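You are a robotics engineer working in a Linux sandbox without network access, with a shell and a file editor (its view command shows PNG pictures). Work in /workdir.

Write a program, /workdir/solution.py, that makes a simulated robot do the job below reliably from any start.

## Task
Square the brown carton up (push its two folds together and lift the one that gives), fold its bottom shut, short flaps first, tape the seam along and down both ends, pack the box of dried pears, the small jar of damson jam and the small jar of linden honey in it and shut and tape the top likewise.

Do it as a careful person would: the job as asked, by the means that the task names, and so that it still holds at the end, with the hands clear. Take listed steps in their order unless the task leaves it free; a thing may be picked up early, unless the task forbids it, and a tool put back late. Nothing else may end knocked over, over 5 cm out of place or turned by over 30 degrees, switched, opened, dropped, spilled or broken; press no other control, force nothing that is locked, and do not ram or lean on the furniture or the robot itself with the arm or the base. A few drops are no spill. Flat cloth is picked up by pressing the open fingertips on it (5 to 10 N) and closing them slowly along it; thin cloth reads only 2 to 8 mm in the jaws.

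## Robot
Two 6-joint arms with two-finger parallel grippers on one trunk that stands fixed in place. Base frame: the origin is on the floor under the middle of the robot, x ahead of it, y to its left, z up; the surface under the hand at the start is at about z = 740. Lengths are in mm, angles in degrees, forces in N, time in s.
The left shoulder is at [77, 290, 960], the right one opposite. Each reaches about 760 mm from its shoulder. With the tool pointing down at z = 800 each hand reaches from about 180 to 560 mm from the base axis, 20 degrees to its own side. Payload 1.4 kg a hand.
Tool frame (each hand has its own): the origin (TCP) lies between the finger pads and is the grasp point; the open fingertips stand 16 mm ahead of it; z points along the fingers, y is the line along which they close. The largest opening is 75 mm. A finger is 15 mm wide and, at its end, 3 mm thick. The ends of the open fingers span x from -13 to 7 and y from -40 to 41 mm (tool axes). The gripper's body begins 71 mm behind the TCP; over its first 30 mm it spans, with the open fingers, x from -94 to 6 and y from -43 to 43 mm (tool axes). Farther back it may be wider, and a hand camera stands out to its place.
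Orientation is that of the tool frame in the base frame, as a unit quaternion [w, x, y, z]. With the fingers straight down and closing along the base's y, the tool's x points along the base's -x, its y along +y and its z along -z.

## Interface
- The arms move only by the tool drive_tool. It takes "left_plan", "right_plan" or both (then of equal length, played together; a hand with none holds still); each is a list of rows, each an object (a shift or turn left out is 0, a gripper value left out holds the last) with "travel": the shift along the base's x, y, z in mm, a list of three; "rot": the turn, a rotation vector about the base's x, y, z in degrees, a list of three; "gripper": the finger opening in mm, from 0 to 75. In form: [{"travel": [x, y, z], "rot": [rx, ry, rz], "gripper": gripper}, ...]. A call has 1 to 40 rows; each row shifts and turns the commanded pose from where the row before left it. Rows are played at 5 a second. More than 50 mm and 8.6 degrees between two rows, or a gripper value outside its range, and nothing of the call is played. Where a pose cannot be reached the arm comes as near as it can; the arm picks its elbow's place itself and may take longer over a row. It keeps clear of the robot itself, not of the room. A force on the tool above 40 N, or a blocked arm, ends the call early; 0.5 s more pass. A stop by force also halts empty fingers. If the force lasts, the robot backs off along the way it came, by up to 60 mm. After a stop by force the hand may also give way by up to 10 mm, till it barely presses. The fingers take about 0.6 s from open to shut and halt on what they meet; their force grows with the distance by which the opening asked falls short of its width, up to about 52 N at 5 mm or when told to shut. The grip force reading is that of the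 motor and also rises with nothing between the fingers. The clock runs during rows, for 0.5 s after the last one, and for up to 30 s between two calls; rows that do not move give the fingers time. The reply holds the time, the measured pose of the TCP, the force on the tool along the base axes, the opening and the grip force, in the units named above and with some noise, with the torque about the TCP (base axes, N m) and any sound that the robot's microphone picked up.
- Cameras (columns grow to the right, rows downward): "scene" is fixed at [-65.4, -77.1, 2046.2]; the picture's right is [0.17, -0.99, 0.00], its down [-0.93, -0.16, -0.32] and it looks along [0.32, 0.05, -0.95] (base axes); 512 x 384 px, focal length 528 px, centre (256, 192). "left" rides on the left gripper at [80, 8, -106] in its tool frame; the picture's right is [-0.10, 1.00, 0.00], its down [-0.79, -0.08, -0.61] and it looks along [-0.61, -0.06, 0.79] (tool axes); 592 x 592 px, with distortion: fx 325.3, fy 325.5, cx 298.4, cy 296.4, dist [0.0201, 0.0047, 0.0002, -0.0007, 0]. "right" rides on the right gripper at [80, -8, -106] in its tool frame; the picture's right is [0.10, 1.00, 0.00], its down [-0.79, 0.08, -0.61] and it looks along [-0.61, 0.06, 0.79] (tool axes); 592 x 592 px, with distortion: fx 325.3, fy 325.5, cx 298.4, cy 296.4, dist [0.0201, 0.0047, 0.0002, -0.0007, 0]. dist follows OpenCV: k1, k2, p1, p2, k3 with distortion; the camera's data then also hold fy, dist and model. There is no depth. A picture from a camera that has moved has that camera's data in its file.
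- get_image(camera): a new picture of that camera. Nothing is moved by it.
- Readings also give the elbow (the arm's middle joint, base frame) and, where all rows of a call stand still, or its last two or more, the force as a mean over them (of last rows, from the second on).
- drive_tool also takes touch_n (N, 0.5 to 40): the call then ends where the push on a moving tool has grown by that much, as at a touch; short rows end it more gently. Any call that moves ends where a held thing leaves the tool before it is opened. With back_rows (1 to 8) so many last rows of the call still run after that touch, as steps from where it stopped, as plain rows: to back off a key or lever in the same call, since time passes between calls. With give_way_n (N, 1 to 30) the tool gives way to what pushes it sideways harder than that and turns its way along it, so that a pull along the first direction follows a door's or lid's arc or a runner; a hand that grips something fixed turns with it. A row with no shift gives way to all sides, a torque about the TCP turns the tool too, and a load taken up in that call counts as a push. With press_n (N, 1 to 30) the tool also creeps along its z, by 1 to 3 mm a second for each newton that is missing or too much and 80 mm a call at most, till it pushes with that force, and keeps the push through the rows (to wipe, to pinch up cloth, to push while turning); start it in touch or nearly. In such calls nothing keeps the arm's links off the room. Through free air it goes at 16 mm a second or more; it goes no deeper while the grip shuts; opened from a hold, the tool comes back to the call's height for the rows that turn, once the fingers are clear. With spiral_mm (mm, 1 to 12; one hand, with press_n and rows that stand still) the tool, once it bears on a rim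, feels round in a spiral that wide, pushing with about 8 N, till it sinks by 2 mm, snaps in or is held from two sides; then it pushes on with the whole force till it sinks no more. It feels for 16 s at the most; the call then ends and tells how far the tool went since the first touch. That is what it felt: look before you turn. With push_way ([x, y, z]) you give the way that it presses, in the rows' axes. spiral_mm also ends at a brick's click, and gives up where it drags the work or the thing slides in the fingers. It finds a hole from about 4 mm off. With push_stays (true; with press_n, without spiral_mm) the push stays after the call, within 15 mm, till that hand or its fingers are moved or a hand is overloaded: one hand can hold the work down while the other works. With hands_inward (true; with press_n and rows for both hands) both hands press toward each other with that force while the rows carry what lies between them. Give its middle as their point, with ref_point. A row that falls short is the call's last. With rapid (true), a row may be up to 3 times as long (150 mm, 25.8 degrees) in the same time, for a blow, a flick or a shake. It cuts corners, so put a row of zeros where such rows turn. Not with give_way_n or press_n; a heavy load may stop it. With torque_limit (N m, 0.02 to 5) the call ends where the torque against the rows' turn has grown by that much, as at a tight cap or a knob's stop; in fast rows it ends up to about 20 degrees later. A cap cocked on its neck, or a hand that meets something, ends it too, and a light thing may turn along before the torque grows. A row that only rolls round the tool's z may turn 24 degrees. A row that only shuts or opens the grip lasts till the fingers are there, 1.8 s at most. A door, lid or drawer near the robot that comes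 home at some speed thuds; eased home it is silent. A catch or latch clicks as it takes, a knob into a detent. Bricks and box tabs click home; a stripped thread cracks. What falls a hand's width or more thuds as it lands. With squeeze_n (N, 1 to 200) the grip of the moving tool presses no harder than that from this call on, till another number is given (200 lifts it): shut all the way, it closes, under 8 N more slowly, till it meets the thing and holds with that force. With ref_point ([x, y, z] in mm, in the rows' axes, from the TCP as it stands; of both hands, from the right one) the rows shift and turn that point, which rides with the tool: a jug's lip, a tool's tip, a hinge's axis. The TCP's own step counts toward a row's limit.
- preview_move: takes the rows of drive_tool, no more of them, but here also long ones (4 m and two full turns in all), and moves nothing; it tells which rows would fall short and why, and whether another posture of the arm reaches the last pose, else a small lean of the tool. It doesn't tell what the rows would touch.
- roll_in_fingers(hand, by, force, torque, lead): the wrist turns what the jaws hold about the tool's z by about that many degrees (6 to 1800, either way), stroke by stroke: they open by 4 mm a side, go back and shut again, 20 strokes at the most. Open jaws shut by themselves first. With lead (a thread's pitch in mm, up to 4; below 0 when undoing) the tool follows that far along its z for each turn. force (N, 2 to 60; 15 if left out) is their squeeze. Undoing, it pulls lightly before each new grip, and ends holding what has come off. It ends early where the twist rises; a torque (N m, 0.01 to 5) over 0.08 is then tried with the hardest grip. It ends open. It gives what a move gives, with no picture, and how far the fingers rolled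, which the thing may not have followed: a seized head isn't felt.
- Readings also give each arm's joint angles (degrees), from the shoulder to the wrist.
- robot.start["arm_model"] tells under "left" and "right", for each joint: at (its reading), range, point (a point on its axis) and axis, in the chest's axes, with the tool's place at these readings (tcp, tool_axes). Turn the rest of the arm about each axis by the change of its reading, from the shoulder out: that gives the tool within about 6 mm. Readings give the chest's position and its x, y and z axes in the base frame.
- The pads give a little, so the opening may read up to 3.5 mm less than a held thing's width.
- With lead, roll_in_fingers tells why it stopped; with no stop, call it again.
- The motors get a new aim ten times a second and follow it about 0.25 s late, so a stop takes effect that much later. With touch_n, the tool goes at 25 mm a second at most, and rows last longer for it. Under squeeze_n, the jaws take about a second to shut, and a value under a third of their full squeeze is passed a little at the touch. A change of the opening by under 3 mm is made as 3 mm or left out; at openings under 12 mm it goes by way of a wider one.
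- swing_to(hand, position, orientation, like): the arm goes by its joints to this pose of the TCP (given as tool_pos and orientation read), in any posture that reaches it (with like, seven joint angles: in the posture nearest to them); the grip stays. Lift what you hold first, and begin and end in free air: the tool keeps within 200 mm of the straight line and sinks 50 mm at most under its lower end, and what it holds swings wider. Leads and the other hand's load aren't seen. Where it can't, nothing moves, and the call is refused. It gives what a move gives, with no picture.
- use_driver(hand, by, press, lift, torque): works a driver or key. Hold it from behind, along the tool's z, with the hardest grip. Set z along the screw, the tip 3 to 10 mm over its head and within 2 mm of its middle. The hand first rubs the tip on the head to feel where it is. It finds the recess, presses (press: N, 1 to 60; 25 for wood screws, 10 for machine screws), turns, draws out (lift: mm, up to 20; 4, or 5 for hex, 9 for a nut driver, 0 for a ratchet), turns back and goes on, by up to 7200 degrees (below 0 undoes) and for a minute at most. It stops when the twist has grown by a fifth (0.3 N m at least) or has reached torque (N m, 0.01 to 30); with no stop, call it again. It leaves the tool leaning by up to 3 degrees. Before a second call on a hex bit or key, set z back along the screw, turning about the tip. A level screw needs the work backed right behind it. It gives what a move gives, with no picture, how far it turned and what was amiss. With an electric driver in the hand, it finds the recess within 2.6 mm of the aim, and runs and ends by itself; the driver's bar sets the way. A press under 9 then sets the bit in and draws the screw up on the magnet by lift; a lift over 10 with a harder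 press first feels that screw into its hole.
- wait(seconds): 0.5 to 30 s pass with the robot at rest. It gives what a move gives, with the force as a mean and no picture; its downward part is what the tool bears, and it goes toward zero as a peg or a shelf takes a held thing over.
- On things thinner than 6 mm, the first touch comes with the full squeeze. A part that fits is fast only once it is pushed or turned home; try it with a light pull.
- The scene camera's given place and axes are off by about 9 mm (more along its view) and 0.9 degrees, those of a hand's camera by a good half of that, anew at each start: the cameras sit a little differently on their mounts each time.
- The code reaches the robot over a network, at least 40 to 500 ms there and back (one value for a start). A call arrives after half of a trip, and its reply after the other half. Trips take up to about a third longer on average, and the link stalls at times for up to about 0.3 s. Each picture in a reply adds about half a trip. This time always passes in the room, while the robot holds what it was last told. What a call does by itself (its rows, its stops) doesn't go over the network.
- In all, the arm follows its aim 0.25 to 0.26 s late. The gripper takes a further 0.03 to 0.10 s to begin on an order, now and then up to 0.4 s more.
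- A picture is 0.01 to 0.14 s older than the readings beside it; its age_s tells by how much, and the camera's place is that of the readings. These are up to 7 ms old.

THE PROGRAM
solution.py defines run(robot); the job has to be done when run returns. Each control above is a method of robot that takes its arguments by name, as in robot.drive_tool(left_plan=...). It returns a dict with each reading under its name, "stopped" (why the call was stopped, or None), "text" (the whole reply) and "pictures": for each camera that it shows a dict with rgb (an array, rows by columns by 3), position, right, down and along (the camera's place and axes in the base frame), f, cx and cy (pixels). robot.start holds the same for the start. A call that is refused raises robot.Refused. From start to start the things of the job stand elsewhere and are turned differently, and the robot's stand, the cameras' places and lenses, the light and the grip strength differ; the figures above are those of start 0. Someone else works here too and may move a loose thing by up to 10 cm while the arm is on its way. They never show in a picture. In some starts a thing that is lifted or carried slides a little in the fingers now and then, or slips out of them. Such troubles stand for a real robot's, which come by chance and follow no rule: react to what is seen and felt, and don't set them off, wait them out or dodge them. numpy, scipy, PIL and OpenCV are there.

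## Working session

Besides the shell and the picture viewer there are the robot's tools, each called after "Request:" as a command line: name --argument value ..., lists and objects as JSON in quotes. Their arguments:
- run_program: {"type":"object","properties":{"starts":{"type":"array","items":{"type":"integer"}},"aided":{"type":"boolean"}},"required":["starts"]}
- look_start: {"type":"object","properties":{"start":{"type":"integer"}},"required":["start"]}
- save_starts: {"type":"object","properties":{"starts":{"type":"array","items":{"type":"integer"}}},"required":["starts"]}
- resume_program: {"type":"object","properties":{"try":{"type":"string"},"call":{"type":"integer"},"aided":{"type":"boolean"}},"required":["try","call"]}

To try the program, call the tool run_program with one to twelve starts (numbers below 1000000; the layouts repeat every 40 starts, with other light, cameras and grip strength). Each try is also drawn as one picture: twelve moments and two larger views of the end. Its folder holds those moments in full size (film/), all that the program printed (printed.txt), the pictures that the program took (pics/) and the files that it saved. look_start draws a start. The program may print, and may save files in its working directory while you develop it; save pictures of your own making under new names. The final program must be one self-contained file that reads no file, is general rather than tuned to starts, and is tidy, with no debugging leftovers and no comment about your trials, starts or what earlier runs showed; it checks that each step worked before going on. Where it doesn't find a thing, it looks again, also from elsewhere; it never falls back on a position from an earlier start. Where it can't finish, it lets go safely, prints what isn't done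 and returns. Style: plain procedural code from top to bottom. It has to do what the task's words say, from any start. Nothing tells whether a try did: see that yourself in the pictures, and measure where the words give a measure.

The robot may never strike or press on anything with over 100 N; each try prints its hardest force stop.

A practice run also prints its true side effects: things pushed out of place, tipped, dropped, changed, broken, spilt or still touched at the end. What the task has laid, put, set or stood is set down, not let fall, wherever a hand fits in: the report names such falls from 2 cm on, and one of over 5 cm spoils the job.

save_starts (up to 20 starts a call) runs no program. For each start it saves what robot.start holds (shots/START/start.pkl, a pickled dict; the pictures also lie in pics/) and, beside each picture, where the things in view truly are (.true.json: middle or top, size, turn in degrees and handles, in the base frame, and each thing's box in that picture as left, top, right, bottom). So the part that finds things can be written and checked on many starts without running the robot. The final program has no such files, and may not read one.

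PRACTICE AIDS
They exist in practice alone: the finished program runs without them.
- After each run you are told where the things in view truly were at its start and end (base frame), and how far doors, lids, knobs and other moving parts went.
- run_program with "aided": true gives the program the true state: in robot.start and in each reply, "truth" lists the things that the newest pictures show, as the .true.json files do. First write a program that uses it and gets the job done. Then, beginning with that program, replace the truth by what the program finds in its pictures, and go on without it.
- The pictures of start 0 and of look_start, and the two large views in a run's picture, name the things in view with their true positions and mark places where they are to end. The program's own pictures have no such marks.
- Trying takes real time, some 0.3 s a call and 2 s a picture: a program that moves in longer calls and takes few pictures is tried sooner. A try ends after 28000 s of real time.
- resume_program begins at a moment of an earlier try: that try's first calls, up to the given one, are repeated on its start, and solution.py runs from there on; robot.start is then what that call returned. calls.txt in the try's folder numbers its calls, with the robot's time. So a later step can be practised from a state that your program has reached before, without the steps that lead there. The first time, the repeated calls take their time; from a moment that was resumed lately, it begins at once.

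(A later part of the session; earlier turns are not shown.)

```bash
cd /workdir && cat dev/b.py dev/c.py
```

```text
# ---------------------------------------------------------------- cameras

FINGER = [np.vstack([block((-7, 7), (0, 3), (16,)), block((-55, 7), (0, 16), (-35,))]),
          np.vstack([block((-55, 7), (0, 16), (-35,)), block((-95, 7), (0, 30), (-60, -50))])]
BODY = block((-94, 6), (-43, 43), (-85, -60))
MOTOR = drum(34, -200, -85) - 44 * X
BOOM = np.vstack([block((0,), (-10, 10), (-130, -115)), block((70, 100), (-22, 22), (-127, -97))])


def placed(solids, p, R):
    return [solid @ R.T + p for solid in solids]


def gripper_solids(opening):
    return [(part + opening / 2 * Y) * vec(1, side, 1) for part in FINGER for side in (1, -1)] + [BODY]


def arm_solids(hand, own):
    """The arm's parts as convex solids; to its own camera, only those ahead of it."""
    arm = ARM[hand]
    solids = placed(gripper_solids(arm["gap"]) + ([] if own else [MOTOR, BOOM]), arm["p"], arm["R"])
    if not own:
        points, cube = links(hand, arm["q"])[0] + arm["shift"], block((-40, 40), (-40, 40), (-40, 40))
        solids += [np.vstack([points[i] + cube, points[i + 1] + cube]) for i in (1, 2, 3)]
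    return solids


def pixels(view, points):
    """Columns, rows and depths of points in a view."""
    local = (points - view["place"]) @ view["axes"]
    depth = local[..., 2]
    return view["centre"] + view["f"] * local[..., :2] / np.maximum(depth, 10)[..., None], depth


def outline(view, solids, corner=(0, 0), size=None):
    """The pixels that convex solids cover in a view, or in a part of it."""
    mask = np.zeros(size or view["rgb"].shape[:2], np.uint8)
    for solid in solids:
        spots, depth = pixels(view, solid)
        if depth.max() > 10:
            cv2.fillConvexPoly(mask, cv2.convexHull(np.int32((spots - corner) * 16)), 1, shift=4)
    return mask


def camera_pose(shot):
    """Where a hand's camera truly was, given its place by the readings and the arm's state then."""
    hand, motors = shot["camera"], shot["motors"]
    p0, R0 = pose_for(hand, motors)
    p, R = true_pose(hand, motors + shot["bend"] + ARM[hand]["zero"])
    mount = ARM[hand]["mount"]
    return p + R @ (R0.T @ (shot["told"][0] - p0) + mount[:3]), R @ twist(mount[3:]) @ R0.T @ shot["told"][1]


def aim_view(view):
    """Set a view's true pose, and the pixels in it that the arms do not hide."""
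    view["place"], view["axes"] = camera_pose(view) if view["camera"] in ARM else view["told"]
    hidden = outline(view, [solid for hand in ARM for solid in arm_solids(hand, hand == view["camera"])])
    view["open"] = (cv2.dilate(hidden, np.ones((13, 13), np.uint8)) == 0) & view["rgb"].any(axis=2)


def take(robot, camera):
    """A picture, freed of distortion, with its camera's data."""
    picture = robot.get_image(camera=camera)["pictures"][camera]
    f, centre, rgb = picture["f"], vec(picture["cx"], picture["cy"]), np.ascontiguousarray(picture["rgb"])
    if "dist" in picture:
        lens, plain = (vec((f, 0, centre[0]), (0, fy, centre[1]), (0, 0, 1)) for fy in (picture["fy"], f))
        rgb = cv2.undistort(rgb, lens, vec(*picture["dist"]), None, plain)
    axes = Rotation.from_matrix(np.column_stack([picture[k] for k in ("right", "down", "along")])).as_matrix()
    view = {"camera": camera, "rgb": rgb, "f": f, "centre": centre, "told": (vec(*picture["position"]), axes)}
    if camera in ARM:
        arm = ARM[camera]
        view.update(motors=arm["motors"], bend=arm["q"] - arm["motors"] - arm["zero"])
    aim_view(view)
    return view


def matches(views):
    """Pairs of sight lines, in their cameras' axes, that show the same detail in two views."""
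    sift, found, pairs = cv2.SIFT_create(1500, contrastThreshold=0.02), [], []
    for view in views:
        mask = cv2.erode(np.uint8(view["open"]), np.ones((25, 25), np.uint8))
        keys, traits = sift.detectAndCompute(cv2.cvtColor(view["rgb"], cv2.COLOR_RGB2GRAY), mask)
        spots = (vec(*[key.pt for key in keys]).reshape(-1, 2) - view["centre"]) / view["f"]
        found.append((spots, np.sqrt(traits / traits.sum(1, keepdims=True)) if keys else None))
    for i, j in itertools.combinations(range(len(views)), 2):
        if min(len(found[i][0]), len(found[j][0])) < 12:
            continue
        apart = 1 - found[i][1] @ found[j][1].T
        best, two = apart.argmin(1), np.partition(apart, 1, axis=1)
        good = (two[:, 0] < 0.56 * two[:, 1]) & (apart.argmin(0)[best] == np.arange(len(best)))
        u, v = found[i][0][good], found[j][0][best[good]]
        agree = cv2.findEssentialMat(u, v, np.eye(3), cv2.RANSAC, 0.999, 0.003)[1] if len(u) >= 12 else None
        if agree is not None and np.count_nonzero(agree) >= 12:
            kept = np.flatnonzero(agree)
            pairs += [(i, j, unit([*u[k], 1]), unit([*v[k], 1])) for k in kept[::1 + len(kept) // 60]]
    return [np.array(column) for column in zip(*pairs)]


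def set_errors(errors):
    """Put in each arm's joint zeros, shift and camera mount; a hand that points down ahead reads nearly true."""
    ahead = vec(-10, 20, 85, 75, 90, -10)
    for hand, own in zip(ARM, errors.reshape(2, 15)):
        ARM[hand].update(zero=own[:6], mount=own[9:])
        ARM[hand]["shift"] = own[6:9] + pose_for(hand, ahead)[0] - pose_for(hand, ahead + give(hand, ahead)[0])[0]


def calibrate(views, pairs, touches=()):
    """Find the arms' errors that make paired sight lines meet, and put touching fingertips on the table.

    Gives the points where the lines meet, or None if they do not."""
    if not pairs or len(pairs[0]) < 200:
        return None
    first, second, u0, v0 = pairs
    usual = np.tile([0.2, 0.2, 0.2, 3, 3, 3, 2.5, 2.5, 2.5, 3.5, 3.5, 3.5, 0.35, 0.35, 0.35], 2)

    def lines(x):
        set_errors(x * usual)
        places, axes = (np.array(column) for column in zip(*map(camera_pose, views)))
        u, v = np.einsum("nij,nj->ni", axes[first], u0), np.einsum("nij,nj->ni", axes[second], v0)
        base, normal = places[second] - places[first], np.cross(u, v)
        miss = 325 * (normal * base).sum(1) / np.sqrt((np.cross(base, u) ** 2 + np.cross(base, v) ** 2).sum(1))
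        spread = (normal ** 2).sum(1)
        return miss, spread, places[first] + u * ((np.cross(base, v) * normal).sum(1) / spread)[:, None]

    def costs(x, blur):
        miss = lines(x)[0] / blur
        tips = [true_pose(hand, q + ARM[hand]["zero"]) for hand, q in touches]
        heights = [(p + R @ TIP)[2] - TABLE for p, R in tips]
        return np.r_[np.sign(miss) * np.sqrt(np.log1p(miss ** 2) * 600 / len(miss)), 1.5 * np.array(heights), x]

    x = np.zeros(30)
    for blur in (10, 3, 1):
        x = least_squares(costs, x, args=(blur,), max_nfev=12).x
    miss, spread, points = lines(x)
    return points[(np.abs(miss) < 1) & (spread > 0.04)] if np.median(np.abs(miss)) < 0.7 else None


# ---------------------------------------------------------------- finding things

BOARD = 3.7
LID = [drum(22.5, 60, 72)]
PEARS = [block((-50, 50), (-22.5, 22.5), (0, 60))]
GOODS = {"box of dried pears": ("green", PEARS), "jar of damson jam": ("red", LID), "jar of linden honey": ("yellow", LID)}
GUN = [block((-153, -23), (-29, -7), (14, 44)), drum(38, 53, 54) + vec(38, 7.5, 0)]  # its red handle and hub
ROOM = {"white": {}}


def ramp(value, low, high):
    return np.clip((value - low) / (high - low), 0, 1)


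def hues(view):
    """For each pixel: red against green, green against blue, and brightness, as logarithms."""
    level = np.log(cv2.GaussianBlur(np.float32(view["rgb"]), (0, 0), 0.8) + 8)
    return np.dstack([level[..., 0] - level[..., 1], level[..., 1] - level[..., 2], level[..., 1]])


def sample(view, image, points):
    """An image's values at the pixels of some points, and which of these the view shows."""
    spots, depth = pixels(view, points)
    rows, columns = view["open"].shape
    c, r = np.int32(spots[..., 0].clip(0, columns - 1) + 0.5), np.int32(spots[..., 1].clip(0, rows - 1) + 0.5)
    return image[r, c], view["open"][r, c] & (depth > 30) & (c % (columns - 1) > 0) & (r % (rows - 1) > 0)


def table_grid(z):
    x, y = np.mgrid[140:800:4.0, -800:560:4.0]
    return np.dstack([x, y, np.full_like(x, z)])


def balance(views):
    """Note the hue that the bare table has in each camera."""
    for camera in {view["camera"] for view in views}:
        samples = [sample(view, hues(view), table_grid(TABLE)[55:110, 80:280]) for view in views if view["camera"] == camera]
        seen = np.vstack([values[shown & (values[..., 2] < 5.5)] for values, shown in samples])
        seen = seen[np.argsort(seen[:, 0] + seen[:, 1])]
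        ROOM["white"][camera] = np.median(seen[len(seen) // 8:len(seen) * 3 // 8], axis=0)


def tint(view, colour):
    """How surely each pixel has a colour, from 0 to 1."""
    a, b, light = np.moveaxis(hues(view) - ROOM["white"][view["camera"]], 2, 0)
    if colour == "card":
        return ramp(a + b, 0.14, 0.28) * ramp(a, 0.03, 0.09) * ramp(a - b, 0.35, 0.2)
    if colour == "tape":
        return ramp(a + b, 0.65, 0.85) * ramp(a, 0.2, 0.3) * ramp(a - b, 0.3, 0.1)
    if colour == "green":
        return ramp(b - a, 0.15, 0.3) * ramp(-a - 0.15 * b, -0.02, 0.03)
    if colour == "red":
        return ramp(a - b, 0.15, 0.45)
    if colour == "yellow":
        return ramp(b - 2 * a, 0.1, 0.25) * ramp(b, 0.2, 0.4) * ramp(a + 0.15 * b, -0.02, 0.03)
    return ramp(np.hypot(a, b), 0.22, 0.14) * ramp(light, -1.0, -0.7)


def plan_view(views, colour, z):
    """A map of the level z: above 0 where the views agree that it has the colour, below 0 where they deny it."""
    grid, votes, count = table_grid(z), 0, 0.5
    for view in views:
        values, shown = sample(view, tint(view, colour), grid)
        votes, count = votes + shown * (2 * values - 1), count + shown
    return np.float32(votes / count)


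def on_table(solids, pose):
    return placed(solids, vec(pose[0], pose[1], TABLE), turn(UP, pose[2]))


def spot_of(pose, offset=(0, 0, 0)):
    """A point given in the axes of a thing that lies at a pose (x, y, turn) on the table."""
    return vec(pose[0], pose[1], TABLE) + turn(UP, pose[2]) @ offset


def search(views, colour, solids, turns, allowed):
    """The rough pose on the table where these solids of a colour fit best; `allowed` picks among places."""
    votes = plan_view(views, colour, TABLE + max(solid[:, 2].max() for solid in solids) - 4)
    grid, best = table_grid(TABLE), []
    for angle in turns:
        stamp = np.zeros((121, 121), np.float32)
        for solid in placed(solids, 0, turn(UP, angle)):
            cv2.fillConvexPoly(stamp, cv2.convexHull(np.int32(solid[:, 1::-1] * 4 + 960)), 1, shift=4)
        ring = cv2.dilate(stamp, np.ones((15, 15))) - cv2.dilate(stamp, np.ones((7, 7)))
        score = cv2.filter2D(votes, -1, stamp / stamp.sum()) - cv2.filter2D(votes.clip(0), -1, ring / ring.sum())
        score[~allowed(grid)] = -9
        best.append((score.max(), *grid.reshape(-1, 3)[score.argmax(), :2], angle))
    return vec(*max(best)[1:])


def fit(views, colour, shape, guess, steps):
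    """Vary a shape's numbers until its outline covers a colour best; gives them and the share of it with that colour."""
    x, steps, crops = vec(*guess), vec(*steps), []
    reach = (np.vstack(shape(x))[:, None] + block((-50, 50), (-50, 50), (-10, 30))).reshape(-1, 3)
    for view in views:
        c, r, width, height = cv2.boundingRect(outline(view, [reach]))
        if width > 10 and height > 10:
            sure, shown = (np.float32(image[r:r + height, c:c + width]) for image in (tint(view, colour), view["open"]))
            around = cv2.blur(sure * shown, (25, 25)) / (cv2.blur(shown, (25, 25)) + 1e-3)
            crops.append((view, (c, r), np.dstack([(sure - 0.15 - 0.7 * around) * shown, sure * shown, shown])))

    def cover(x):
        solids, total = shape(x), np.zeros(3)
        for view, corner, layers in crops:
            mask = outline(view, solids, corner, layers.shape[:2])
            total += np.array(cv2.mean(layers, mask)[:3]) * cv2.countNonZero(mask)
        return total

    ways = [sign * way for way in np.diag(steps) if way.any() for sign in (1, -1)]
    ways += [a + b for a, b in itertools.combinations(ways[:8], 2) if (a + b).any()]
    best = cover(x)
    for scale in (1, 0.4, 0.12):
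        for _ in range(12):
            before = best[0]
            for way in ways:
                trial = cover(x + scale * way)
                if trial[0] > best[0]:
                    x, best = x + scale * way, trial
            if best[0] == before:
                break
    return x, best[1] / (best[2] + 30)


def carton_solids(corner=90, upper=(0, 0, 0, 0), lower=(0, 0, 0, 0)):
    """The carton's walls and flaps round its middle, x along the seam and z through the tube.

    `corner` is the angle between the walls; the flaps' angles go round from the long one at -y."""
    lean = 70 * turn(UP, corner) @ X
    corners, solids = [-100 * X - lean, 100 * X - lean, 100 * X + lean, -100 * X + lean], []
    for i in range(4):
        a, b, half = corners[i], corners[(i + 1) % 4], (50.5, 46.5)[i % 2]
        along = unit(b - a)
        out = vec(along[1], -along[0], 0)
        solids.append(a + block((0, length(b - a)), (0, BOARD), (-half, half)) @ [along, out, UP])
        for end, angle in ((UP, np.radians(upper[i])), (-UP, np.radians(lower[i]))):
            axes = [along, out * np.cos(angle) + end * np.sin(angle), end * np.cos(angle) - out * np.sin(angle)]
            solids.append(a + half * end + block((2, length(b - a) - 2), (0, BOARD), (0, 70)) @ axes)
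    return solids


def lying_solids(corner):
    """The open tube on a long wall, round the middle of that wall's underside."""
    R = turn(X, 90)
    return placed(carton_solids(corner), R @ turn(UP, corner) @ X * 70 + BOARD * UP, R)


FLAT = placed(lying_solids(2), -70 * X, np.eye(3))


def near(point, distance):
    return lambda grid: np.hypot(grid[..., 0] - point[0], grid[..., 1] - point[1]) < distance


def inside_table(points, rim):
    x, y = points[..., 0], points[..., 1]
    return (x > ROOM["near"] + rim) & (y > ROOM["right"] + rim) & (y < ROOM["left"] - rim)


def find_flat(views):
    """The pose of the flat carton; its x leads from the end with the short wall on top to that with the long one."""
    guess = search(views, "card", FLAT, range(0, 180, 5), lambda grid: inside_table(grid, 30))
    pose, share = fit(views, "card", lambda x: on_table(FLAT, x), guess, (6, 6, 2))
    if share < 0.8:
        return None
    slits = []
    for end in (-1, 1):
        strip = block(30 * end + np.arange(-12, 13), np.r_[-110:-55:4, 58:112:4], (11,))
        light = [sample(view, hues(view)[..., 2], on_table([strip], pose)[0].reshape(25, -1, 3)) for view in views]
        slits.append(np.hstack([(values - values.mean(0))[:, shown.all(0)] for values, shown in light] + [np.zeros((25, 1))]).mean(1).min())
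    return vec(pose[0], pose[1], wrap(pose[2] + (0 if slits[0] < slits[1] else 180)))


def find_gun(views):
    guess = search(views, "red", GUN, range(0, 360, 6), lambda grid: inside_table(grid, 40))
    pose, share = fit(views, "red", lambda x: on_table(GUN, x), guess, (5, 5, 3))
    return vec(pose[0], pose[1], wrap(pose[2])) if share > 0.6 else None


def find_good(views, name, allowed=None):
    """The pose of one of the things to be packed, anywhere on the table unless `allowed` says where."""
    colour, solids = GOODS[name]

    def anywhere(grid):
        on_gun = near(spot_of(ROOM["gun"], 30 * X), 80)(grid) | near(spot_of(ROOM["gun"], -90 * X), 80)(grid)
        return inside_table(grid, 0) & ~on_gun & (allowed(grid) if allowed else True)

    turns = range(0, 180, 10) if solids is PEARS else (0,)
    guess = search(views, colour, solids, turns, anywhere)
    pose, share = fit(views, colour, lambda x: on_table(solids, x), guess, (5, 5, 5 if solids is PEARS else 0))
    return pose if share > 0.5 else None


def find_edges(views, points):
    """Note the table's near and side edges, and how far ahead the foot of what stands at its back begins."""
    bare, grid = plan_view(views, "table", TABLE) > 0, table_grid(TABLE)
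    first = np.argmax(bare[:, 75:275].mean(1) > 0.3)
    ROOM["near"] = grid[first, 0, 0]
    beyond = grid[0, bare[first:].sum(0) < 8, 1]
    ROOM["left"], ROOM["right"] = min([*beyond[beyond > 250], 500.0]), max([*beyond[beyond < -450], -800.0])
    x, y, z = points.T
    tall = (x > 480) & (np.abs(y + 100) < 400) & (z > TABLE + 90) & (z < TABLE + 280)
    ROOM["back"] = np.percentile((x - 0.65 * (z - TABLE))[tall], 10) if tall.sum() > 10 else 700.0


def find_lying(views, guess, corner):
    """The pose of the tube that lies on a long wall, and the angle between its walls."""
    fits = [fit(views, "card", lambda x: on_table(lying_solids(x[3]), x), (*guess, start), (8, 8, 3, 6)) for start in corner]
    x, share = max(fits, key=lambda found: found[1])
    return (x[:3], x[3]) if share > 0.8 else None


def standing_solids(flaps, upright, corner=90):
    """The carton on its shut bottom, or bottom up on the edges of its open top flaps."""
    return placed(carton_solids(corner, flaps, (90 * upright,) * 4), (54.2 if upright else 120.5) * UP, np.eye(3))


def find_standing(views, guess, flaps, upright):
    """The pose of the standing carton, the angle between its walls, and the angles of its upper flaps."""
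    def shape(x):
        return on_table(standing_solids(x[4:].clip(-40, 90), upright, x[3]), x)

    x, share = fit(views, "card", shape, (*guess, 90, *flaps), (12, 12, 5, 0, 0, 0, 0, 0))
    x, share = fit(views, "card", shape, x, (3, 3, 2, 0 if upright else 3, 10, 10, 10, 10))
    return (x[:3], x[3], x[4:]) if share > 0.8 else None
```

```bash
cd /workdir && cat dev/dbg.py dev/dry.py tmp/L.py o.sh sv.sh zv.sh
```

```text
import os,time,pickle,sys,traceback,builtins
np.set_printoptions(precision=1,suppress=True,linewidth=170)
TR={};DRY=False;SHOTS=[]
class Spy:
    def __init__(s,robot):
        s.r=robot;s.start=robot.start;s.Refused=robot.Refused;s.n=0;s.t=0;s.log=[];s.k=0
        s.upd(robot.start)
    def upd(s,r):
        if 'truth' in r:
            for t in TR.values(): t['old']=True
            for t in r['truth']: TR[t['name'].replace('brown carton ','')]=dict(t)
    def __getattr__(s,name):
        def f(**kw):
            r=getattr(s.r,name)(**kw);s.n+=1;s.upd(r)
            if 'time_s' in r:
                s.t=r['time_s']
                extra=[l for l in r['text'].split('\n') if not l.startswith(('left_','right_','chest','time_s','truth')) and 'joints allow' not in l]
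                if extra and not DRY: print('   !',s.n,' | '.join(extra)[:260])
            s.log.append((s.n,name,{k:v for k,v in r.items() if k not in('pictures','text')},{h:dict(ARM[h]) for h in ARM}))
            return r
        return f
def tr():
    o=[]
    for n,t in TR.items():
        if t.get('old'): continue
        if n=='brown carton': o.insert(0,'C%s y%d t%s'%([int(x) for x in t['centre']],t['yaw'],t.get('tilt')))
        elif 'now' in t: o.append(''.join(w[0] for w in n.replace('back','K').split()[:2])+'%d'%t['now'])
    return ' '.join(sorted([x for x in o if x[2:]!='0'],key=lambda s:(s[0]!='C',s[1],s[0])))
_take=take
def take(robot,camera):
    v=_take(robot,camera)
    if not DRY:
        d={k:x for k,x in v.items() if not(isinstance(x,np.ndarray) and x.size>100) and k!='maps'}
        d.update(png=cv2.imencode('.png',v['rgb'])[1],openp=np.packbits(v['open']),n=robot.n,truth={k:dict(t) for k,t in TR.items()},arm={h:dict(ARM[h]) for h in ARM},by=[f.name for f in traceback.extract_stack()][-6:-1])
        SHOTS.append(d)
    return v
def snap(robot,label,cams=('scene',)):
    for c in cams:
        g=take(robot,c);robot.k+=1
        cv2.imwrite('s%02d_%s_%s.png'%(robot.k,label,c[0]),g['rgb'][:,:,::-1])
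    print(robot.n,label,tr())
def st(h):
    a=ARM[h];g=a['goal'];return '%s p%s e%s F%s g%.0f'%(h[0],where(h,g['spot']).round(),(where(h,g['spot'])-g['p']-g['R']@g['spot']).round(),a['force'].round(),a['gap'])
KEEP=['ARM','TR','ROOM']
def mark(robot,name,**kw):
    pickle.dump(({k:globals()[k] for k in KEEP if k in globals()},kw,robot.n),open('mark_%s.pkl'%name,'wb'));print('MARK',name,'call',robot.n,'t=%d'%robot.t,tr())
def restore(robot,path):
    g,kw,robot.n=pickle.load(open('/workdir/runs/'+path,'rb'))
    for k in g: globals()[k].update(g[k])
    if not DRY and 'time_s' in robot.start: note(robot.start)
    return kw
def print(*a):
    t=' '.join(str(x) for x in a)
    if DRY: builtins.print(t)
    else: open('out.txt','a').write(t+'\n')
_run=globals().get('run')
def run(robot):
    robot=Spy(robot)
    if 'time_s' in robot.start:
        note(robot.start)
        for h in ARM: start_afresh(h)
    try: main(robot)
    except Exception: print(' '.join('%s line %d'%(f.name,f.lineno) for f in traceback.extract_tb(sys.exc_info()[2])),repr(sys.exc_info()[1]))
    print('END call',robot.n,'t=%d'%robot.t,'cpu=%d'%time.process_time())
    pickle.dump(robot.log,open('log.pkl','wb'));pickle.dump(SHOTS,open('shots.pkl','wb'))
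def standing(sign=1):
    t=TR['brown carton'];W=turn(UP,t['yaw']);c=vec(*t['centre'])+sign*72*W[:,1];c[2]=0;return [c,W]
import sys,pickle,json,os,runpy,numpy as np
from scipy.spatial.transform import Rotation as Rot
os.makedirs('/workdir/tmp/dry',exist_ok=True);os.chdir('/workdir/tmp/dry')
S=int(os.environ.get('S',1))
G={'__name__':'sol'};exec(compile(open('/workdir/solution.py').read(),'solution.py','exec'),G)
G['DRY']=True
class Mock:
    class Refused(Exception):pass
    def __init__(s):
        s.start=pickle.load(open(f'/workdir/shots/{S}/start.pkl','rb'))
        s.start['truth']=sum([json.load(open(f'/workdir/shots/{S}/pics/000_{c}.true.json'))['things'] for c in('scene','left','right')],[])
        s.r=dict(s.start);s.lo={h:np.full(6,999.) for h in G['SIDE']};s.hi={h:np.full(6,-999.) for h in G['SIDE']};s.t=0
    def drive_tool(s,**kw):
        r=dict(s.r)
        for h in('left','right'):
            a=G['ARM'][h];p,R=a['aim'];rows=kw.get(h+'_plan',[])
            p2,R2=p,R
            for row in rows:
                if 'gripper' in row:r[h+'_opening']=row['gripper']
            for row in rows[::-1]:
                q=G['joints_for'](h,p2,R2);s.lo[h]=np.minimum(s.lo[h],q);s.hi[h]=np.maximum(s.hi[h],q)
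                p2=p2-row.get('travel',[0,0,0]);R2=Rot.from_rotvec(-np.radians(row.get('rot',[0,0,0]))).as_matrix()@R2
            x,y,z,w=Rot.from_matrix(R).as_quat();r[h+'_tool_pos']=list(p);r[h+'_orientation']=[w,x,y,z]
            r[h+'_joint angles']=list(np.insert(G['joints_for'](h,p,R),2,0))
        s.t+=0.7+0.2*len(kw.get('left_plan',kw.get('right_plan')))
        r.pop('truth',None);s.r=r;return r
    def wait(s,**kw):return s.r
    def get_image(s,**kw):return {'pictures':s.start['pictures']}
m=Mock()
G['print']=lambda *a,**k: (print(*a) if 'line ' in str(a[0]) or os.environ.get('V') else None)
G['run'](m)
for h in m.lo:print('dry',h,m.lo[h].round(),m.hi[h].round(),'t=%d'%m.t)
# load dev modules for offline work:  from L import *
import os,glob,pickle,json,sys,time
for _f in 'abcd':
    if os.path.exists(f'/workdir/dev/{_f}.py'): exec(compile(open(f'/workdir/dev/{_f}.py').read(),f'/workdir/dev/{_f}.py','exec'))
np.set_printoptions(precision=1,suppress=True,linewidth=170)
def shots(run):
    S=pickle.load(open(glob.glob(f'/workdir/runs/{run}')[0]+'/shots.pkl','rb'))
    for d in S:
        d['rgb']=cv2.imdecode(d.pop('png'),1);h,w=d['rgb'].shape[:2];d['open']=np.unpackbits(d['openp'])[:h*w].reshape(h,w)>0;d['maps']={}
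    return S
def draw(view,solids,col=(0,255,0),im=None):
    im=view['rgb'][:,:,::-1].copy() if im is None else im
    for s in solids:
        p,d=pixels(view,s)
        if d.min()>10: cv2.polylines(im,[cv2.convexHull(np.int32(p*16))],True,col,1,cv2.LINE_AA,4)
    return im
def grid(ims,cols,scale=1,out='/workdir/tmp/m.png'):
    ims=[cv2.resize(i if i.ndim==3 else cv2.cvtColor(i,8),None,fx=scale,fy=scale,interpolation=cv2.INTER_AREA if scale<1 else cv2.INTER_CUBIC) for i in ims]
    h=max(i.shape[0] for i in ims);w=max(i.shape[1] for i in ims)
    ims=[np.pad(i,((0,h-i.shape[0]),(0,w-i.shape[1]),(0,0))) for i in ims];ims+=[ims[0]*0]*(-len(ims)%cols)
    cv2.imwrite(out,np.vstack([np.hstack(ims[i:i+cols]) for i in range(0,len(ims),cols)]))
def text(im,t): im=np.ascontiguousarray(im);cv2.putText(im,str(t),(4,22),0,0.7,(0,255,255),2);return im
def surveyed(run):
    S=shots(run);ARM.update(S[min(13,len(S)-1)]['arm']);V=S[:12]
    for v in V: v['place'],v['axes']=camera_pose(v)
    return V,S[11]['truth']
def layout(s):
    T={}
    for c in('scene','left','right'):
        for t in json.load(open(f'/workdir/shots/{s}/pics/000_{c}.true.json'))['things']: T[t['name'].replace('brown carton ','')]=t
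    return T
cd /workdir; cat $(ls -td runs/* | head -1)/out.txt
# montage of the snaps of the latest (or given) run:  sv.sh cols scale [run] [glob]
cd /workdir; rm -f tmp/m.png; d=${3:-$(ls -td runs/* | head -1)}; python3 tmp/mont.py tmp/m.png ${1:-3} ${2:-1} $d/${4:-s[0-9]*}.png
# zoomed montage of scene snaps: zv.sh x0 y0 x1 y1 zoom cols [glob] [run]
cd /workdir; d=${8:-$(ls -td runs/* | head -1)}; python3 - "$@" <<P
import cv2,numpy as np,glob,sys
x0,y0,x1,y1=map(int,sys.argv[1:5]);z=float(sys.argv[5]);c=int(sys.argv[6])
ims=[]
for f in sorted(glob.glob('$d/${7:-s*_s}.png')):
    i=cv2.resize(cv2.imread(f)[y0:y1,x0:x1],None,fx=z,fy=z,interpolation=cv2.INTER_CUBIC);i=(255*(i/255.)**0.7).astype('uint8')
    cv2.putText(i,f.split('/')[-1][:-4],(3,14),0,0.5,(0,255,255),1);ims.append(i)
ims+=[ims[0]*0]*(-len(ims)%c)
cv2.imwrite('tmp/m.png',np.vstack([np.hstack(ims[i:i+c]) for i in range(0,len(ims),c)]))
P
```

Request:
run_program --starts '[4,25,0,36]' --aided true

```text
start 4: the program ran to its end; ended at 71 s after 43 calls; force stops 0; side effects: none; picture: runs/045_start4/film.png
truly, at the start (base frame, mm): brown carton middle [523.0, -143.0, 742.0], turned -105.0 degrees; box of dried pears middle [673.0, 13.0, 770.0], turned -91.0 degrees; brown carton inside top [480.0, -131.0, 813.0], turned -105.0 degrees; small jar of damson jam middle [579.0, 44.0, 776.0], turned 55.0 degrees; small jar of linden honey middle [430.0, 24.0, 776.0], turned -134.0 degrees; brown carton back bottom flap middle [404.0, -256.0, 751.0], turned to 0.0 degrees (shut 90.0, open 0.0); brown carton front bottom flap middle [440.0, -121.0, 742.0], turned to 0.0 degrees (shut 90.0, open 0.0); brown carton left bottom flap middle [451.0, -93.0, 748.0], turned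 to 0.0 degrees (shut 90.0, open 0.0); brown carton right bottom flap middle [400.0, -286.0, 744.0], turned to -0.0 degrees (shut 90.0, open 0.0); brown carton back wall middle [487.0, -278.0, 751.0], turned to 178.0 degrees (shut 90.0, open 0.0); brown carton left wall middle [531.0, -114.0, 748.0], turned to 2.0 degrees (shut 90.0, open 0.0); folded green t-shirt middle [527.0, 640.0, 771.0], turned -89.0 degrees; brown carton back top flap middle [571.0, -300.0, 751.0], turned to 0.0 degrees (shut 90.0, open 0.0); brown carton left top flap middle [611.0, -135.0, 748.0], turned to 0.0 degrees (shut 90.0, open 0.0); brown carton front top flap middle [607.0, -165.0, 742.0], turned to 0.0 degrees (shut 90.0, open 0.0); folded blue t-shirt middle [530.0, 645.0, 750.0], turned -91.0 degrees
truly, at the end (base frame, mm): brown carton middle [523.0, -143.0, 742.0], turned -105.0 degrees; box of dried pears middle [673.0, 13.0, 770.0], turned -91.0 degrees; brown carton inside top [480.0, -131.0, 813.0], turned -105.0 degrees; small jar of damson jam middle [579.0, 44.0, 776.0], turned 55.0 degrees; small jar of linden honey middle [430.0, 24.0, 776.0], turned -134.0 degrees; brown carton back bottom flap middle [404.0, -256.0, 751.0], turned to 0.0 degrees (shut 90.0, open 0.0); brown carton front bottom flap middle [440.0, -121.0, 742.0], turned to 0.0 degrees (shut 90.0, open 0.0); brown carton left bottom flap middle [451.0, -93.0, 748.0], turned to 0.0 degrees (shut 90.0, open 0.0); brown carton back wall middle [487.0, -278.0, 751.0], turned to 178.0 degrees (shut 90.0, open 0.0); brown carton left wall middle [531.0, -114.0, 748.0], turned to 2.0 degrees (shut 90.0, open 0.0)
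truly, parts that move: brown carton back bottom flap turns from 90 (shut) to 0 (open) degrees: 0 at the start, 0 to 0 on the way, 0 at the end; brown carton front bottom flap turns from 90 (shut) to 0 (open) degrees: 0 at the start, 0 to 0 on the way, 0 at the end; brown carton left bottom flap turns from 90 (shut) to 0 (open) degrees: 0 at the start, 0 to 0 on the way, 0 at the end; brown carton right bottom flap turns from 90 (shut) to 0 (open) degrees: -0 at the start, -0 to -0 on the way, -0 at the end; brown carton back wall turns from 90 (shut) to 0 (open) degrees: 178 at the start, 178 to 178 on the way, 178 at the end; brown carton left wall turns from 90 (shut) to 0 (open) degrees: 2 at the start, 2 to 2 on the way, 2 at the end; brown carton back top flap turns from 90 (shut) to 0 (open) degrees: 0 at the start, 0 to 0 on the way, 0 at the end; brown carton left top flap turns from 90 (shut) to 0 (open) degrees: 0 at the start, 0 to 0 on the way, 0 at the end

start 25: the program ran to its end; ended at 204 s after 134 calls; force stops 0; side effects: none; picture: runs/045_start25/film.png
truly, at the start (base frame, mm): brown carton middle [281.0, -49.0, 742.0], turned -80.0 degrees; box of dried pears middle [419.0, 227.0, 770.0], turned -57.0 degrees; brown carton inside top [237.0, -57.0, 813.0], turned -80.0 degrees; small jar of damson jam middle [308.0, 115.0, 776.0], turned 14.0 degrees; small jar of linden honey middle [267.0, 294.0, 776.0], turned -75.0 degrees; brown carton left wall middle [276.0, -20.0, 748.0], turned to 2.0 degrees (shut 90.0, open 0.0); brown carton left bottom flap middle [195.0, -34.0, 748.0], turned to 0.0 degrees (shut 90.0, open 0.0); brown carton front bottom flap middle [196.0, -64.0, 742.0], turned to 0.0 degrees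 (shut 90.0, open 0.0); brown carton left top flap middle [357.0, -5.0, 748.0], turned to 0.0 degrees (shut 90.0, open 0.0); brown carton front top flap middle [366.0, -34.0, 742.0], turned to 0.0 degrees (shut 90.0, open 0.0); brown carton back wall middle [305.0, -187.0, 751.0], turned to 178.0 degrees (shut 90.0, open 0.0); brown carton back bottom flap middle [220.0, -202.0, 751.0], turned to 0.0 degrees (shut 90.0, open 0.0); brown carton back top flap middle [391.0, -172.0, 751.0], turned to 0.0 degrees (shut 90.0, open 0.0); carton leaflet middle [642.0, -106.0, 873.0], turned -92.0 degrees; red tape gun middle [357.0, -406.0, 769.0], turned 22.0 degrees
truly, at the end (base frame, mm): brown carton middle [281.0, -49.0, 742.0], turned -80.0 degrees; box of dried pears middle [419.0, 227.0, 770.0], turned -57.0 degrees; brown carton inside top [237.0, -57.0, 813.0], turned -80.0 degrees; small jar of damson jam middle [308.0, 115.0, 776.0], turned 14.0 degrees; small jar of linden honey middle [202.0, 241.0, 776.0], turned -77.0 degrees; brown carton back top flap middle [391.0, -172.0, 751.0], turned to 0.0 degrees (shut 90.0, open 0.0); carton leaflet middle [642.0, -106.0, 873.0], turned -92.0 degrees; brown carton back wall middle [305.0, -187.0, 751.0], turned to 178.0 degrees (shut 90.0, open 0.0); brown carton front top flap middle [366.0, -34.0, 742.0], turned to 0.0 degrees (shut 90.0, open 0.0); red tape gun middle [357.0, -406.0, 769.0], turned 22.0 degrees; brown carton left top flap middle [357.0, -5.0, 748.0], turned to 0.0 degrees (shut 90.0, open 0.0); brown carton back bottom flap middle [220.0, -202.0, 751.0], turned to 0.0 degrees (shut 90.0, open 0.0); brown carton left wall middle [276.0, -20.0, 748.0], turned to 2.0 degrees (shut 90.0, open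 0.0); brown carton front bottom flap middle [196.0, -64.0, 742.0], turned to 0.0 degrees (shut 90.0, open 0.0); brown carton left bottom flap middle [195.0, -34.0, 748.0], turned to 0.0 degrees (shut 90.0, open 0.0)
truly, parts that move: brown carton left wall turns from 90 (shut) to 0 (open) degrees: 2 at the start, 2 to 2 on the way, 2 at the end; brown carton left bottom flap turns from 90 (shut) to 0 (open) degrees: 0 at the start, 0 to 0 on the way, 0 at the end; brown carton front bottom flap turns from 90 (shut) to 0 (open) degrees: 0 at the start, 0 to 0 on the way, 0 at the end; brown carton left top flap turns from 90 (shut) to 0 (open) degrees: 0 at the start, 0 to 0 on the way, 0 at the end; brown carton front top flap turns from 90 (shut) to 0 (open) degrees: 0 at the start, 0 to 0 on the way, 0 at the end; brown carton back wall turns from 90 (shut) to 0 (open) degrees: 178 at the start, 178 to 178 on the way, 178 at the end; brown carton back bottom flap turns from 90 (shut) to 0 (open) degrees: 0 at the start, 0 to 0 on the way, 0 at the end; brown carton back top flap turns from 90 (shut) to 0 (open) degrees: 0 at the start, 0 to 0 on the way, 0 at the end

start 0: the program ran to its end; ended at 231 s after 125 calls; force stops 0; side effects: none; picture: runs/045_start0/film.png
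truly, at the start (base frame, mm): brown carton middle [322.0, -118.0, 742.0], turned -3.0 degrees; box of dried pears middle [477.0, 220.0, 770.0], turned 63.0 degrees; brown carton inside top [320.0, -163.0, 813.0], turned -3.0 degrees; small jar of damson jam middle [380.0, 163.0, 776.0], turned 171.0 degrees; small jar of linden honey middle [363.0, 263.0, 776.0], turned 80.0 degrees; brown carton left wall middle [292.0, -117.0, 748.0], turned to 2.0 degrees (shut 90.0, open 0.0); brown carton left top flap middle [296.0, -34.0, 748.0], turned to 0.0 degrees (shut 90.0, open 0.0); brown carton front top flap middle [326.0, -32.0, 742.0], turned to 0.0 degrees (shut 90.0, open 0.0); brown carton left bottom flap middle [288.0, -199.0, 748.0], turned to 0.0 degrees (shut 90.0, open 0.0); brown carton front bottom flap middle [318.0, -204.0, 742.0], turned to 0.0 degrees (shut 90.0, open 0.0); brown carton back wall middle [462.0, -125.0, 751.0], turned to 178.0 degrees (shut 90.0, open 0.0); brown carton back top flap middle [466.0, -38.0, 751.0], turned to 0.0 degrees (shut 90.0, open 0.0); brown carton back bottom flap middle [458.0, -211.0, 751.0], turned to 0.0 degrees (shut 90.0, open 0.0); carton leaflet middle [696.0, -101.0, 873.0], turned -80.0 degrees; red tape gun middle [451.0, -459.0, 769.0], turned 10.0 degrees
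truly, at the end (base frame, mm): brown carton middle [296.0, -52.0, 742.0], turned -38.0 degrees; box of dried pears middle [426.0, 377.0, 770.0], turned 86.0 degrees; brown carton inside top [269.0, -87.0, 813.0], turned -38.0 degrees; small jar of damson jam middle [322.0, 355.0, 776.0], turned -154.0 degrees; small jar of linden honey middle [363.0, 263.0, 776.0], turned 80.0 degrees; brown carton front top flap middle [350.0, 16.0, 742.0], turned to -0.0 degrees (shut 90.0, open 0.0); brown carton left top flap middle [324.0, 31.0, 748.0], turned to 0.4 degrees (shut 90.0, open 0.0); brown carton back top flap middle [460.0, -71.0, 751.0], turned to 0.0 degrees (shut 90.0, open 0.0); brown carton left wall middle [273.0, -33.0, 748.0], turned to 2.0 degrees (shut 90.0, open 0.0); brown carton back wall middle [406.0, -139.0, 751.0], turned to 178.0 degrees (shut 90.0, open 0.0); brown carton back bottom flap middle [353.0, -206.0, 750.0], turned to 0.5 degrees (shut 90.0, open 0.0); brown carton left bottom flap middle [222.0, -98.0, 748.0], turned to 0.0 degrees (shut 90.0, open 0.0); brown carton front bottom flap middle [243.0, -120.0, 742.0], turned to 0.1 degrees (shut 90.0, open 0.0); carton leaflet middle [696.0, -101.0, 873.0], turned -80.0 degrees; red tape gun middle [451.0, -459.0, 769.0], turned 10.0 degrees
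truly, parts that move: brown carton left wall turns from 90 (shut) to 0 (open) degrees: 2 at the start, 2 to 2 on the way, 2 at the end; brown carton left top flap turns from 90 (shut) to 0 (open) degrees: 0 at the start, 0 to 0.4 on the way, 0.4 at the end; brown carton front top flap turns from 90 (shut) to 0 (open) degrees: 0 at the start, 0 to 0 on the way, -0 at the end; brown carton left bottom flap turns from 90 (shut) to 0 (open) degrees: 0 at the start, 0 to 0 on the way, 0 at the end; brown carton front bottom flap turns from 90 (shut) to 0 (open) degrees: 0 at the start, 0 to 0.1 on the way, 0.1 at the end; brown carton back wall turns from 90 (shut) to 0 (open) degrees: 178 at the start, 178 to 178 on the way, 178 at the end; brown carton back top flap turns from 90 (shut) to 0 (open) degrees: 0 at the start, 0 to 0 on the way, 0 at the end; brown carton back bottom flap turns from 90 (shut) to 0 (open) degrees: 0 at the start, 0 to 0.6 on the way, 0.5 at the end

start 36: the program ran to its end; ended at 232 s after 156 calls; force stops 0; side effects: none; picture: runs/045_start36/film.png
truly, at the start (base frame, mm): brown carton middle [396.0, -208.0, 742.0], turned -76.0 degrees; box of dried pears middle [406.0, 32.0, 770.0], turned -81.0 degrees; brown carton inside top [352.0, -219.0, 813.0], turned -76.0 degrees; small jar of damson jam middle [570.0, -117.0, 776.0], turned -27.0 degrees; small jar of linden honey middle [272.0, 84.0, 776.0], turned 138.0 degrees; brown carton back bottom flap middle [345.0, -365.0, 751.0], turned to 0.0 degrees (shut 90.0, open 0.0); brown carton front bottom flap middle [312.0, -229.0, 742.0], turned to 0.0 degrees (shut 90.0, open 0.0); brown carton left bottom flap middle [308.0, -199.0, 748.0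], turned to 0.0 degrees (shut 90.0, open 0.0); brown carton back wall middle [429.0, -344.0, 751.0], turned to 178.0 degrees (shut 90.0, open 0.0); brown carton left wall middle [389.0, -179.0, 748.0], turned to 2.0 degrees (shut 90.0, open 0.0); brown carton back top flap middle [513.0, -324.0, 751.0], turned to 0.0 degrees (shut 90.0, open 0.0); brown carton front top flap middle [480.0, -188.0, 742.0], turned to 0.0 degrees (shut 90.0, open 0.0); brown carton left top flap middle [469.0, -160.0, 748.0], turned to 0.0 degrees (shut 90.0, open 0.0); red tape gun middle [403.0, -588.0, 769.0], turned -12.0 degrees; carton leaflet middle [778.0, -313.0, 873.0], turned -93.0 degrees
truly, at the end (base frame, mm): brown carton middle [396.0, -208.0, 742.0], turned -76.0 degrees; box of dried pears middle [406.0, 32.0, 770.0], turned -81.0 degrees; brown carton inside top [352.0, -219.0, 813.0], turned -76.0 degrees; small jar of damson jam middle [570.0, -117.0, 776.0], turned -27.0 degrees; small jar of linden honey middle [272.0, 84.0, 776.0], turned 138.0 degrees; brown carton left bottom flap middle [308.0, -199.0, 748.0], turned to 0.0 degrees (shut 90.0, open 0.0); brown carton left wall middle [389.0, -179.0, 748.0], turned to 2.0 degrees (shut 90.0, open 0.0); brown carton front bottom flap middle [312.0, -229.0, 742.0], turned to 0.0 degrees (shut 90.0, open 0.0); brown carton left top flap middle [469.0, -160.0, 748.0], turned to 0.0 degrees (shut 90.0, open 0.0); brown carton front top flap middle [480.0, -188.0, 742.0], turned to 0.0 degrees (shut 90.0, open 0.0); brown carton back bottom flap middle [345.0, -365.0, 751.0], turned to 0.0 degrees (shut 90.0, open 0.0); brown carton back wall middle [429.0, -344.0, 751.0], turned to 178.0 degrees (shut 90.0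, open 0.0); brown carton back top flap middle [513.0, -324.0, 751.0], turned to 0.0 degrees (shut 90.0, open 0.0)
truly, parts that move: brown carton back bottom flap turns from 90 (shut) to 0 (open) degrees: 0 at the start, 0 to 0 on the way, 0 at the end; brown carton front bottom flap turns from 90 (shut) to 0 (open) degrees: 0 at the start, 0 to 0 on the way, 0 at the end; brown carton left bottom flap turns from 90 (shut) to 0 (open) degrees: 0 at the start, 0 to 0 on the way, 0 at the end; brown carton back wall turns from 90 (shut) to 0 (open) degrees: 178 at the start, 178 to 178 on the way, 178 at the end; brown carton left wall turns from 90 (shut) to 0 (open) degrees: 2 at the start, 2 to 2 on the way, 2 at the end; brown carton back top flap turns from 90 (shut) to 0 (open) degrees: 0 at the start, 0 to 0 on the way, 0 at the end; brown carton front top flap turns from 90 (shut) to 0 (open) degrees: 0 at the start, 0 to 0 on the way, 0 at the end; brown carton left top flap turns from 90 (shut) to 0 (open) degrees: 0 at the start, 0 to 0 on the way, 0 at the end
```

```bash
cd /workdir && for s in 4 25 0 36; do echo == $s; cat runs/045_start$s/out.txt; done
```

```text
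== 4
   ! 35 right hand out of reach, approached as far as the arm can: row 9 (row 9: the arm would meet the robot's body; short by 27.0 mm and 1.0 degrees)
   ! 36 right hand out of reach, approached as far as the arm can: row 1 (row 1: the arm would meet the robot's body; short by 10.0 mm and 2.0 degrees)
   ! 37 right hand out of reach, approached as far as the arm can: row 1 (row 1: the arm would meet the robot's body; short by 4.0 mm and 1.0 degrees)
   ! 39 right hand out of reach, approached as far as the arm can: row 1 (row 1: the arm would meet the robot's body; short by 5.0 mm and 0.0 degrees)
   ! 43 right hand out of reach, approached as far as the arm can: row 1 (row 1: joint 4 at its end (1 is at the shoulder); short by 19.0 mm and 1.0 degrees)
run line 1105 main line 1121 survey line 797 look_round line 726 go line 251 Trouble('the right hand cannot reach [ 310. -279. 1000.]')
END call 43 t=71 cpu=21
== 25
left [ 0.   0.1 -0.1 -0.7  0.4  2.4] [-2.5  1.2  6.2] [ 4.8  2.3 -3.8 -0.2  0.2 -0.1]
right [ 0.   0.2  0.  -3.   0.8 -0.7] [-10.9   3.9   9.2] [ 1.5 -4.2 -2.7 -0.1  0.5  0.1]
{'near': 140, 'left': 500, 'right': -732, 'back': 527, 'work': 362}
err flat [-2.8 -1.3  2. ] gun [-3.6  2.   1.6] [-5.   1.6] [-3.2  0.4] [-3.6  2.6]
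MARK s call 42 t=65 Kw178 lw2 rw2
   ! 55 left hand out of reach, approached as far as the arm can: row 7 (row 7: the arm would meet the robot's body; short by 35.0 mm and 0.0 degrees)
   ! 56 left hand out of reach, approached as far as the arm can: row 1 (row 1: the arm would meet the robot's body; short by 8.0 mm and 2.0 degrees)
   ! 57 left hand out of reach, approached as far as the arm can: row 1 (row 1: the arm would meet the robot's body; short by 7.0 mm and 1.0 degrees)
   ! 60 left hand out of reach, approached as far as the arm can: row 1 (row 1: the arm would meet the robot's body; short by 14.0 mm and 0.0 degrees)
   ! 64 left hand out of reach, approached as far as the arm can: row 1 (row 1: the arm would meet the robot's body; short by 10.0 mm and 0.0 degrees)
   ! 71 left hand out of reach, approached as far as the arm can: row 3 (row 3: joint 4 at its end (1 is at the shoulder); short by 8.0 mm and 0.0 degrees)
   ! 86 left hand out of reach, approached as far as the arm can: row 4 (row 4: joint 4 at its end (1 is at the shoulder); short by 5.0 mm and 0.0 degrees)
   ! 87 left hand out of reach, approached as far as the arm can: row 1 (row 1: joint 4 at its end (1 is at the shoulder); short by 14.0 mm and 0.0 degrees)
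   ! 103 left hand out of reach, approached as far as the arm can: row 1 (row 1: joint 4 at its end (1 is at the shoulder); short by 18.0 mm and 0.0 degrees)
   ! 119 left hand out of reach, approached as far as the arm can: row 1 (row 1: joint 4 at its end (1 is at the shoulder); short by 17.0 mm and 0.0 degrees)
run line 1105 main line 1124 park line 934 pick line 867 Trouble('the jar of linden honey could not be taken hold of')
END call 134 t=203 cpu=23
== 0
left [ 0.2 -0.2 -0.   1.6  2.5  1. ] [ 5.4 -5.4  4.2] [ 0.9  3.8  1.  -0.1  0.1 -0.1]
right [-0.1  0.1 -0.1 -0.  -1.4 -2.3] [ 2.8 -0.5  5.1] [-8.6 -1.7  7.5 -0.3  0.7  0. ]
{'near': 140, 'left': 464, 'right': -792, 'back': 557, 'work': 392}
err flat [-1.6  1.3  0.6] gun [-1.   1.6  1.2] [-5.4  0. ] [-4.   0.4] [-4.4 -1.6]
MARK s call 42 t=76 Kw178 lw2
42 jar of linden honey [358.6 261.4   0. ]
56 jar of damson jam [315.4 354.6   0. ]
72 box of dried pears [419.4 377.4  86.2]
err flat [-1.6  1.3  0.6] gun [-1.   1.6  1.2] [-6.6  0.4] [-6.6 -0.4] [-4.4 -1.6]
MARK p call 72 t=136 Kw178 lw2
   ! 80 right hand out of reach, approached as far as the arm can: row 21 (row 21: the arm would meet the robot's body; short by 7.0 mm and 3.0 degrees)
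   ! 85 left hand out of reach, approached as far as the arm can: row 9 (row 9: the arm would meet the robot's body; short by 18.0 mm and 0.0 degrees)
   ! 89 left hand out of reach, approached as far as the arm can: row 1 (row 1: the arm would meet the robot's body; short by 22.0 mm and 1.0 degrees)
   ! 90 left hand out of reach, approached as far as the arm can: row 12 (row 12: the arm would meet the robot's body; short by 31.0 mm and 1.0 degrees)
   ! 94 left hand out of reach, approached as far as the arm can: row 11 (row 11: the arm would meet the robot's body; short by 22.0 mm and 0.0 degrees)
   ! 98 left hand out of reach, approached as far as the arm can: row 1 (row 1: the arm would meet the robot's body; short by 19.0 mm and 2.0 degrees)
   ! 99 left hand out of reach, approached as far as the arm can: row 5 (row 5: joint 6 at its end (1 is at the shoulder); short by 36.0 mm and 2.0 degrees)
   ! 103 left hand out of reach, approached as far as the arm can: row 2 (row 2: joint 6 at its end (1 is at the shoulder); short by 11.0 mm and 4.0 degrees)
   ! 108 left hand out of reach, approached as far as the arm can: row 2 (row 2: joint 4 at its end (1 is at the shoulder); short by 25.0 mm and 0.0 degrees) | right hand out of reach, approached as far as the arm can: row 2 (row 2: joint 4 at its end (1 is at the shou
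   ! 112 right hand out of reach, approached as far as the arm can: row 2 (row 2: joint 4 at its end (1 is at the shoulder); short by 9.0 mm and 1.0 degrees)
   ! 116 left hand out of reach, approached as far as the arm can: row 18 (row 18: joint 4 at its end (1 is at the shoulder); short by 11.0 mm and 2.0 degrees)
   ! 117 left hand out of reach, approached as far as the arm can: row 1 (row 1: joint 4 at its end (1 is at the shoulder); short by 29.0 mm and 0.0 degrees)
   ! 121 right hand out of reach, approached as far as the arm can: row 6 (row 6: joint 4 at its end (1 is at the shoulder); short by 19.0 mm and 3.0 degrees)
   ! 125 left hand out of reach, approached as far as the arm can: row 8 (row 8: joint 4 at its end (1 is at the shoulder); short by 5.0 mm and 1.0 degrees)
run line 1105 main line 1126 square_up line 1005 lay_out line 984 Trouble('the flat carton could not be slid into place')
END call 125 t=230 cpu=30
== 36
left [-0.3 -0.2 -0.1  1.3 -2.3  1.3] [7.2 8.6 2.9] [ 5.9 -1.7 -1.4 -0.3  0.3  0. ]
right [-0.1  0.  -0.3  0.3  0.9 -3. ] [-1.2  3.9  2.6] [-7.6  2.3  2.4 -0.2  0.2 -0.1]
{'near': 140, 'left': 364, 'right': -800, 'back': 665, 'work': 425}
err flat [-5.7 -4.8  1.8] gun [-3.   1.4  0.8] [-3. -1.] [-6. -3.] [-3.2 -0.8]
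MARK s call 44 t=69 Kw178 lw2
   ! 45 left hand out of reach, approached as far as the arm can: row 5 (row 5: the arm would meet the other arm; short by 12.0 mm and 2.0 degrees)
   ! 46 left hand out of reach, approached as far as the arm can: row 1 (row 1: the arm would meet the other arm; short by 7.0 mm and 1.0 degrees)
   ! 47 left hand out of reach, approached as far as the arm can: row 1 (row 1: the arm would meet the other arm; short by 4.0 mm and 0.0 degrees)
   ! 61 left hand out of reach, approached as far as the arm can: row 3 (row 3: the arm would meet the other arm; short by 10.0 mm and 0.0 degrees)
   ! 76 left hand out of reach, approached as far as the arm can: row 2 (row 2: the arm would meet the other arm; short by 6.0 mm and 0.0 degrees)
   ! 77 left hand out of reach, approached as far as the arm can: row 1 (row 1: the arm would meet the other arm; short by 15.0 mm and 0.0 degrees)
   ! 92 left hand out of reach, approached as far as the arm can: row 3 (row 3: the arm would meet the other arm; short by 10.0 mm and 0.0 degrees)
   ! 93 left hand out of reach, approached as far as the arm can: row 1 (row 1: the arm would meet the other arm; short by 15.0 mm and 0.0 degrees)
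   ! 108 left hand out of reach, approached as far as the arm can: row 3 (row 3: the arm would meet the other arm; short by 8.0 mm and 0.0 degrees)
   ! 109 left hand out of reach, approached as far as the arm can: row 1 (row 1: the arm would meet the other arm; short by 15.0 mm and 0.0 degrees)
   ! 118 left hand out of reach, approached as far as the arm can: row 3 (row 3: the arm would meet the other arm; short by 10.0 mm and 0.0 degrees)
   ! 124 left hand out of reach, approached as far as the arm can: row 2 (row 2: the arm would meet the other arm; short by 11.0 mm and 0.0 degrees)
   ! 125 left hand out of reach, approached as far as the arm can: row 1 (row 1: the arm would meet the other arm; short by 15.0 mm and 0.0 degrees)
   ! 134 left hand out of reach, approached as far as the arm can: row 1 (row 1: the arm would meet the other arm; short by 6.0 mm and 0.0 degrees)
   ! 140 left hand out of reach, approached as far as the arm can: row 1 (row 1: the arm would meet the other arm; short by 6.0 mm and 0.0 degrees)
   ! 141 left hand out of reach, approached as far as the arm can: row 1 (row 1: the arm would meet the other arm; short by 14.0 mm and 0.0 degrees)
   ! 146 left hand out of reach, approached as far as the arm can: row 2 (row 2: the arm would meet the other arm; short by 5.0 mm and 0.0 degrees)
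   ! 150 left hand out of reach, approached as far as the arm can: row 1 (row 1: the arm would meet the other arm; short by 10.0 mm and 0.0 degrees)
   ! 156 left hand out of reach, approached as far as the arm can: row 1 (row 1: the arm would meet the other arm; short by 12.0 mm and 1.0 degrees)
run line 1105 main line 1124 park line 934 pick line 867 Trouble('the jar of linden honey could not be taken hold of')
END call 156 t=231 cpu=25
```

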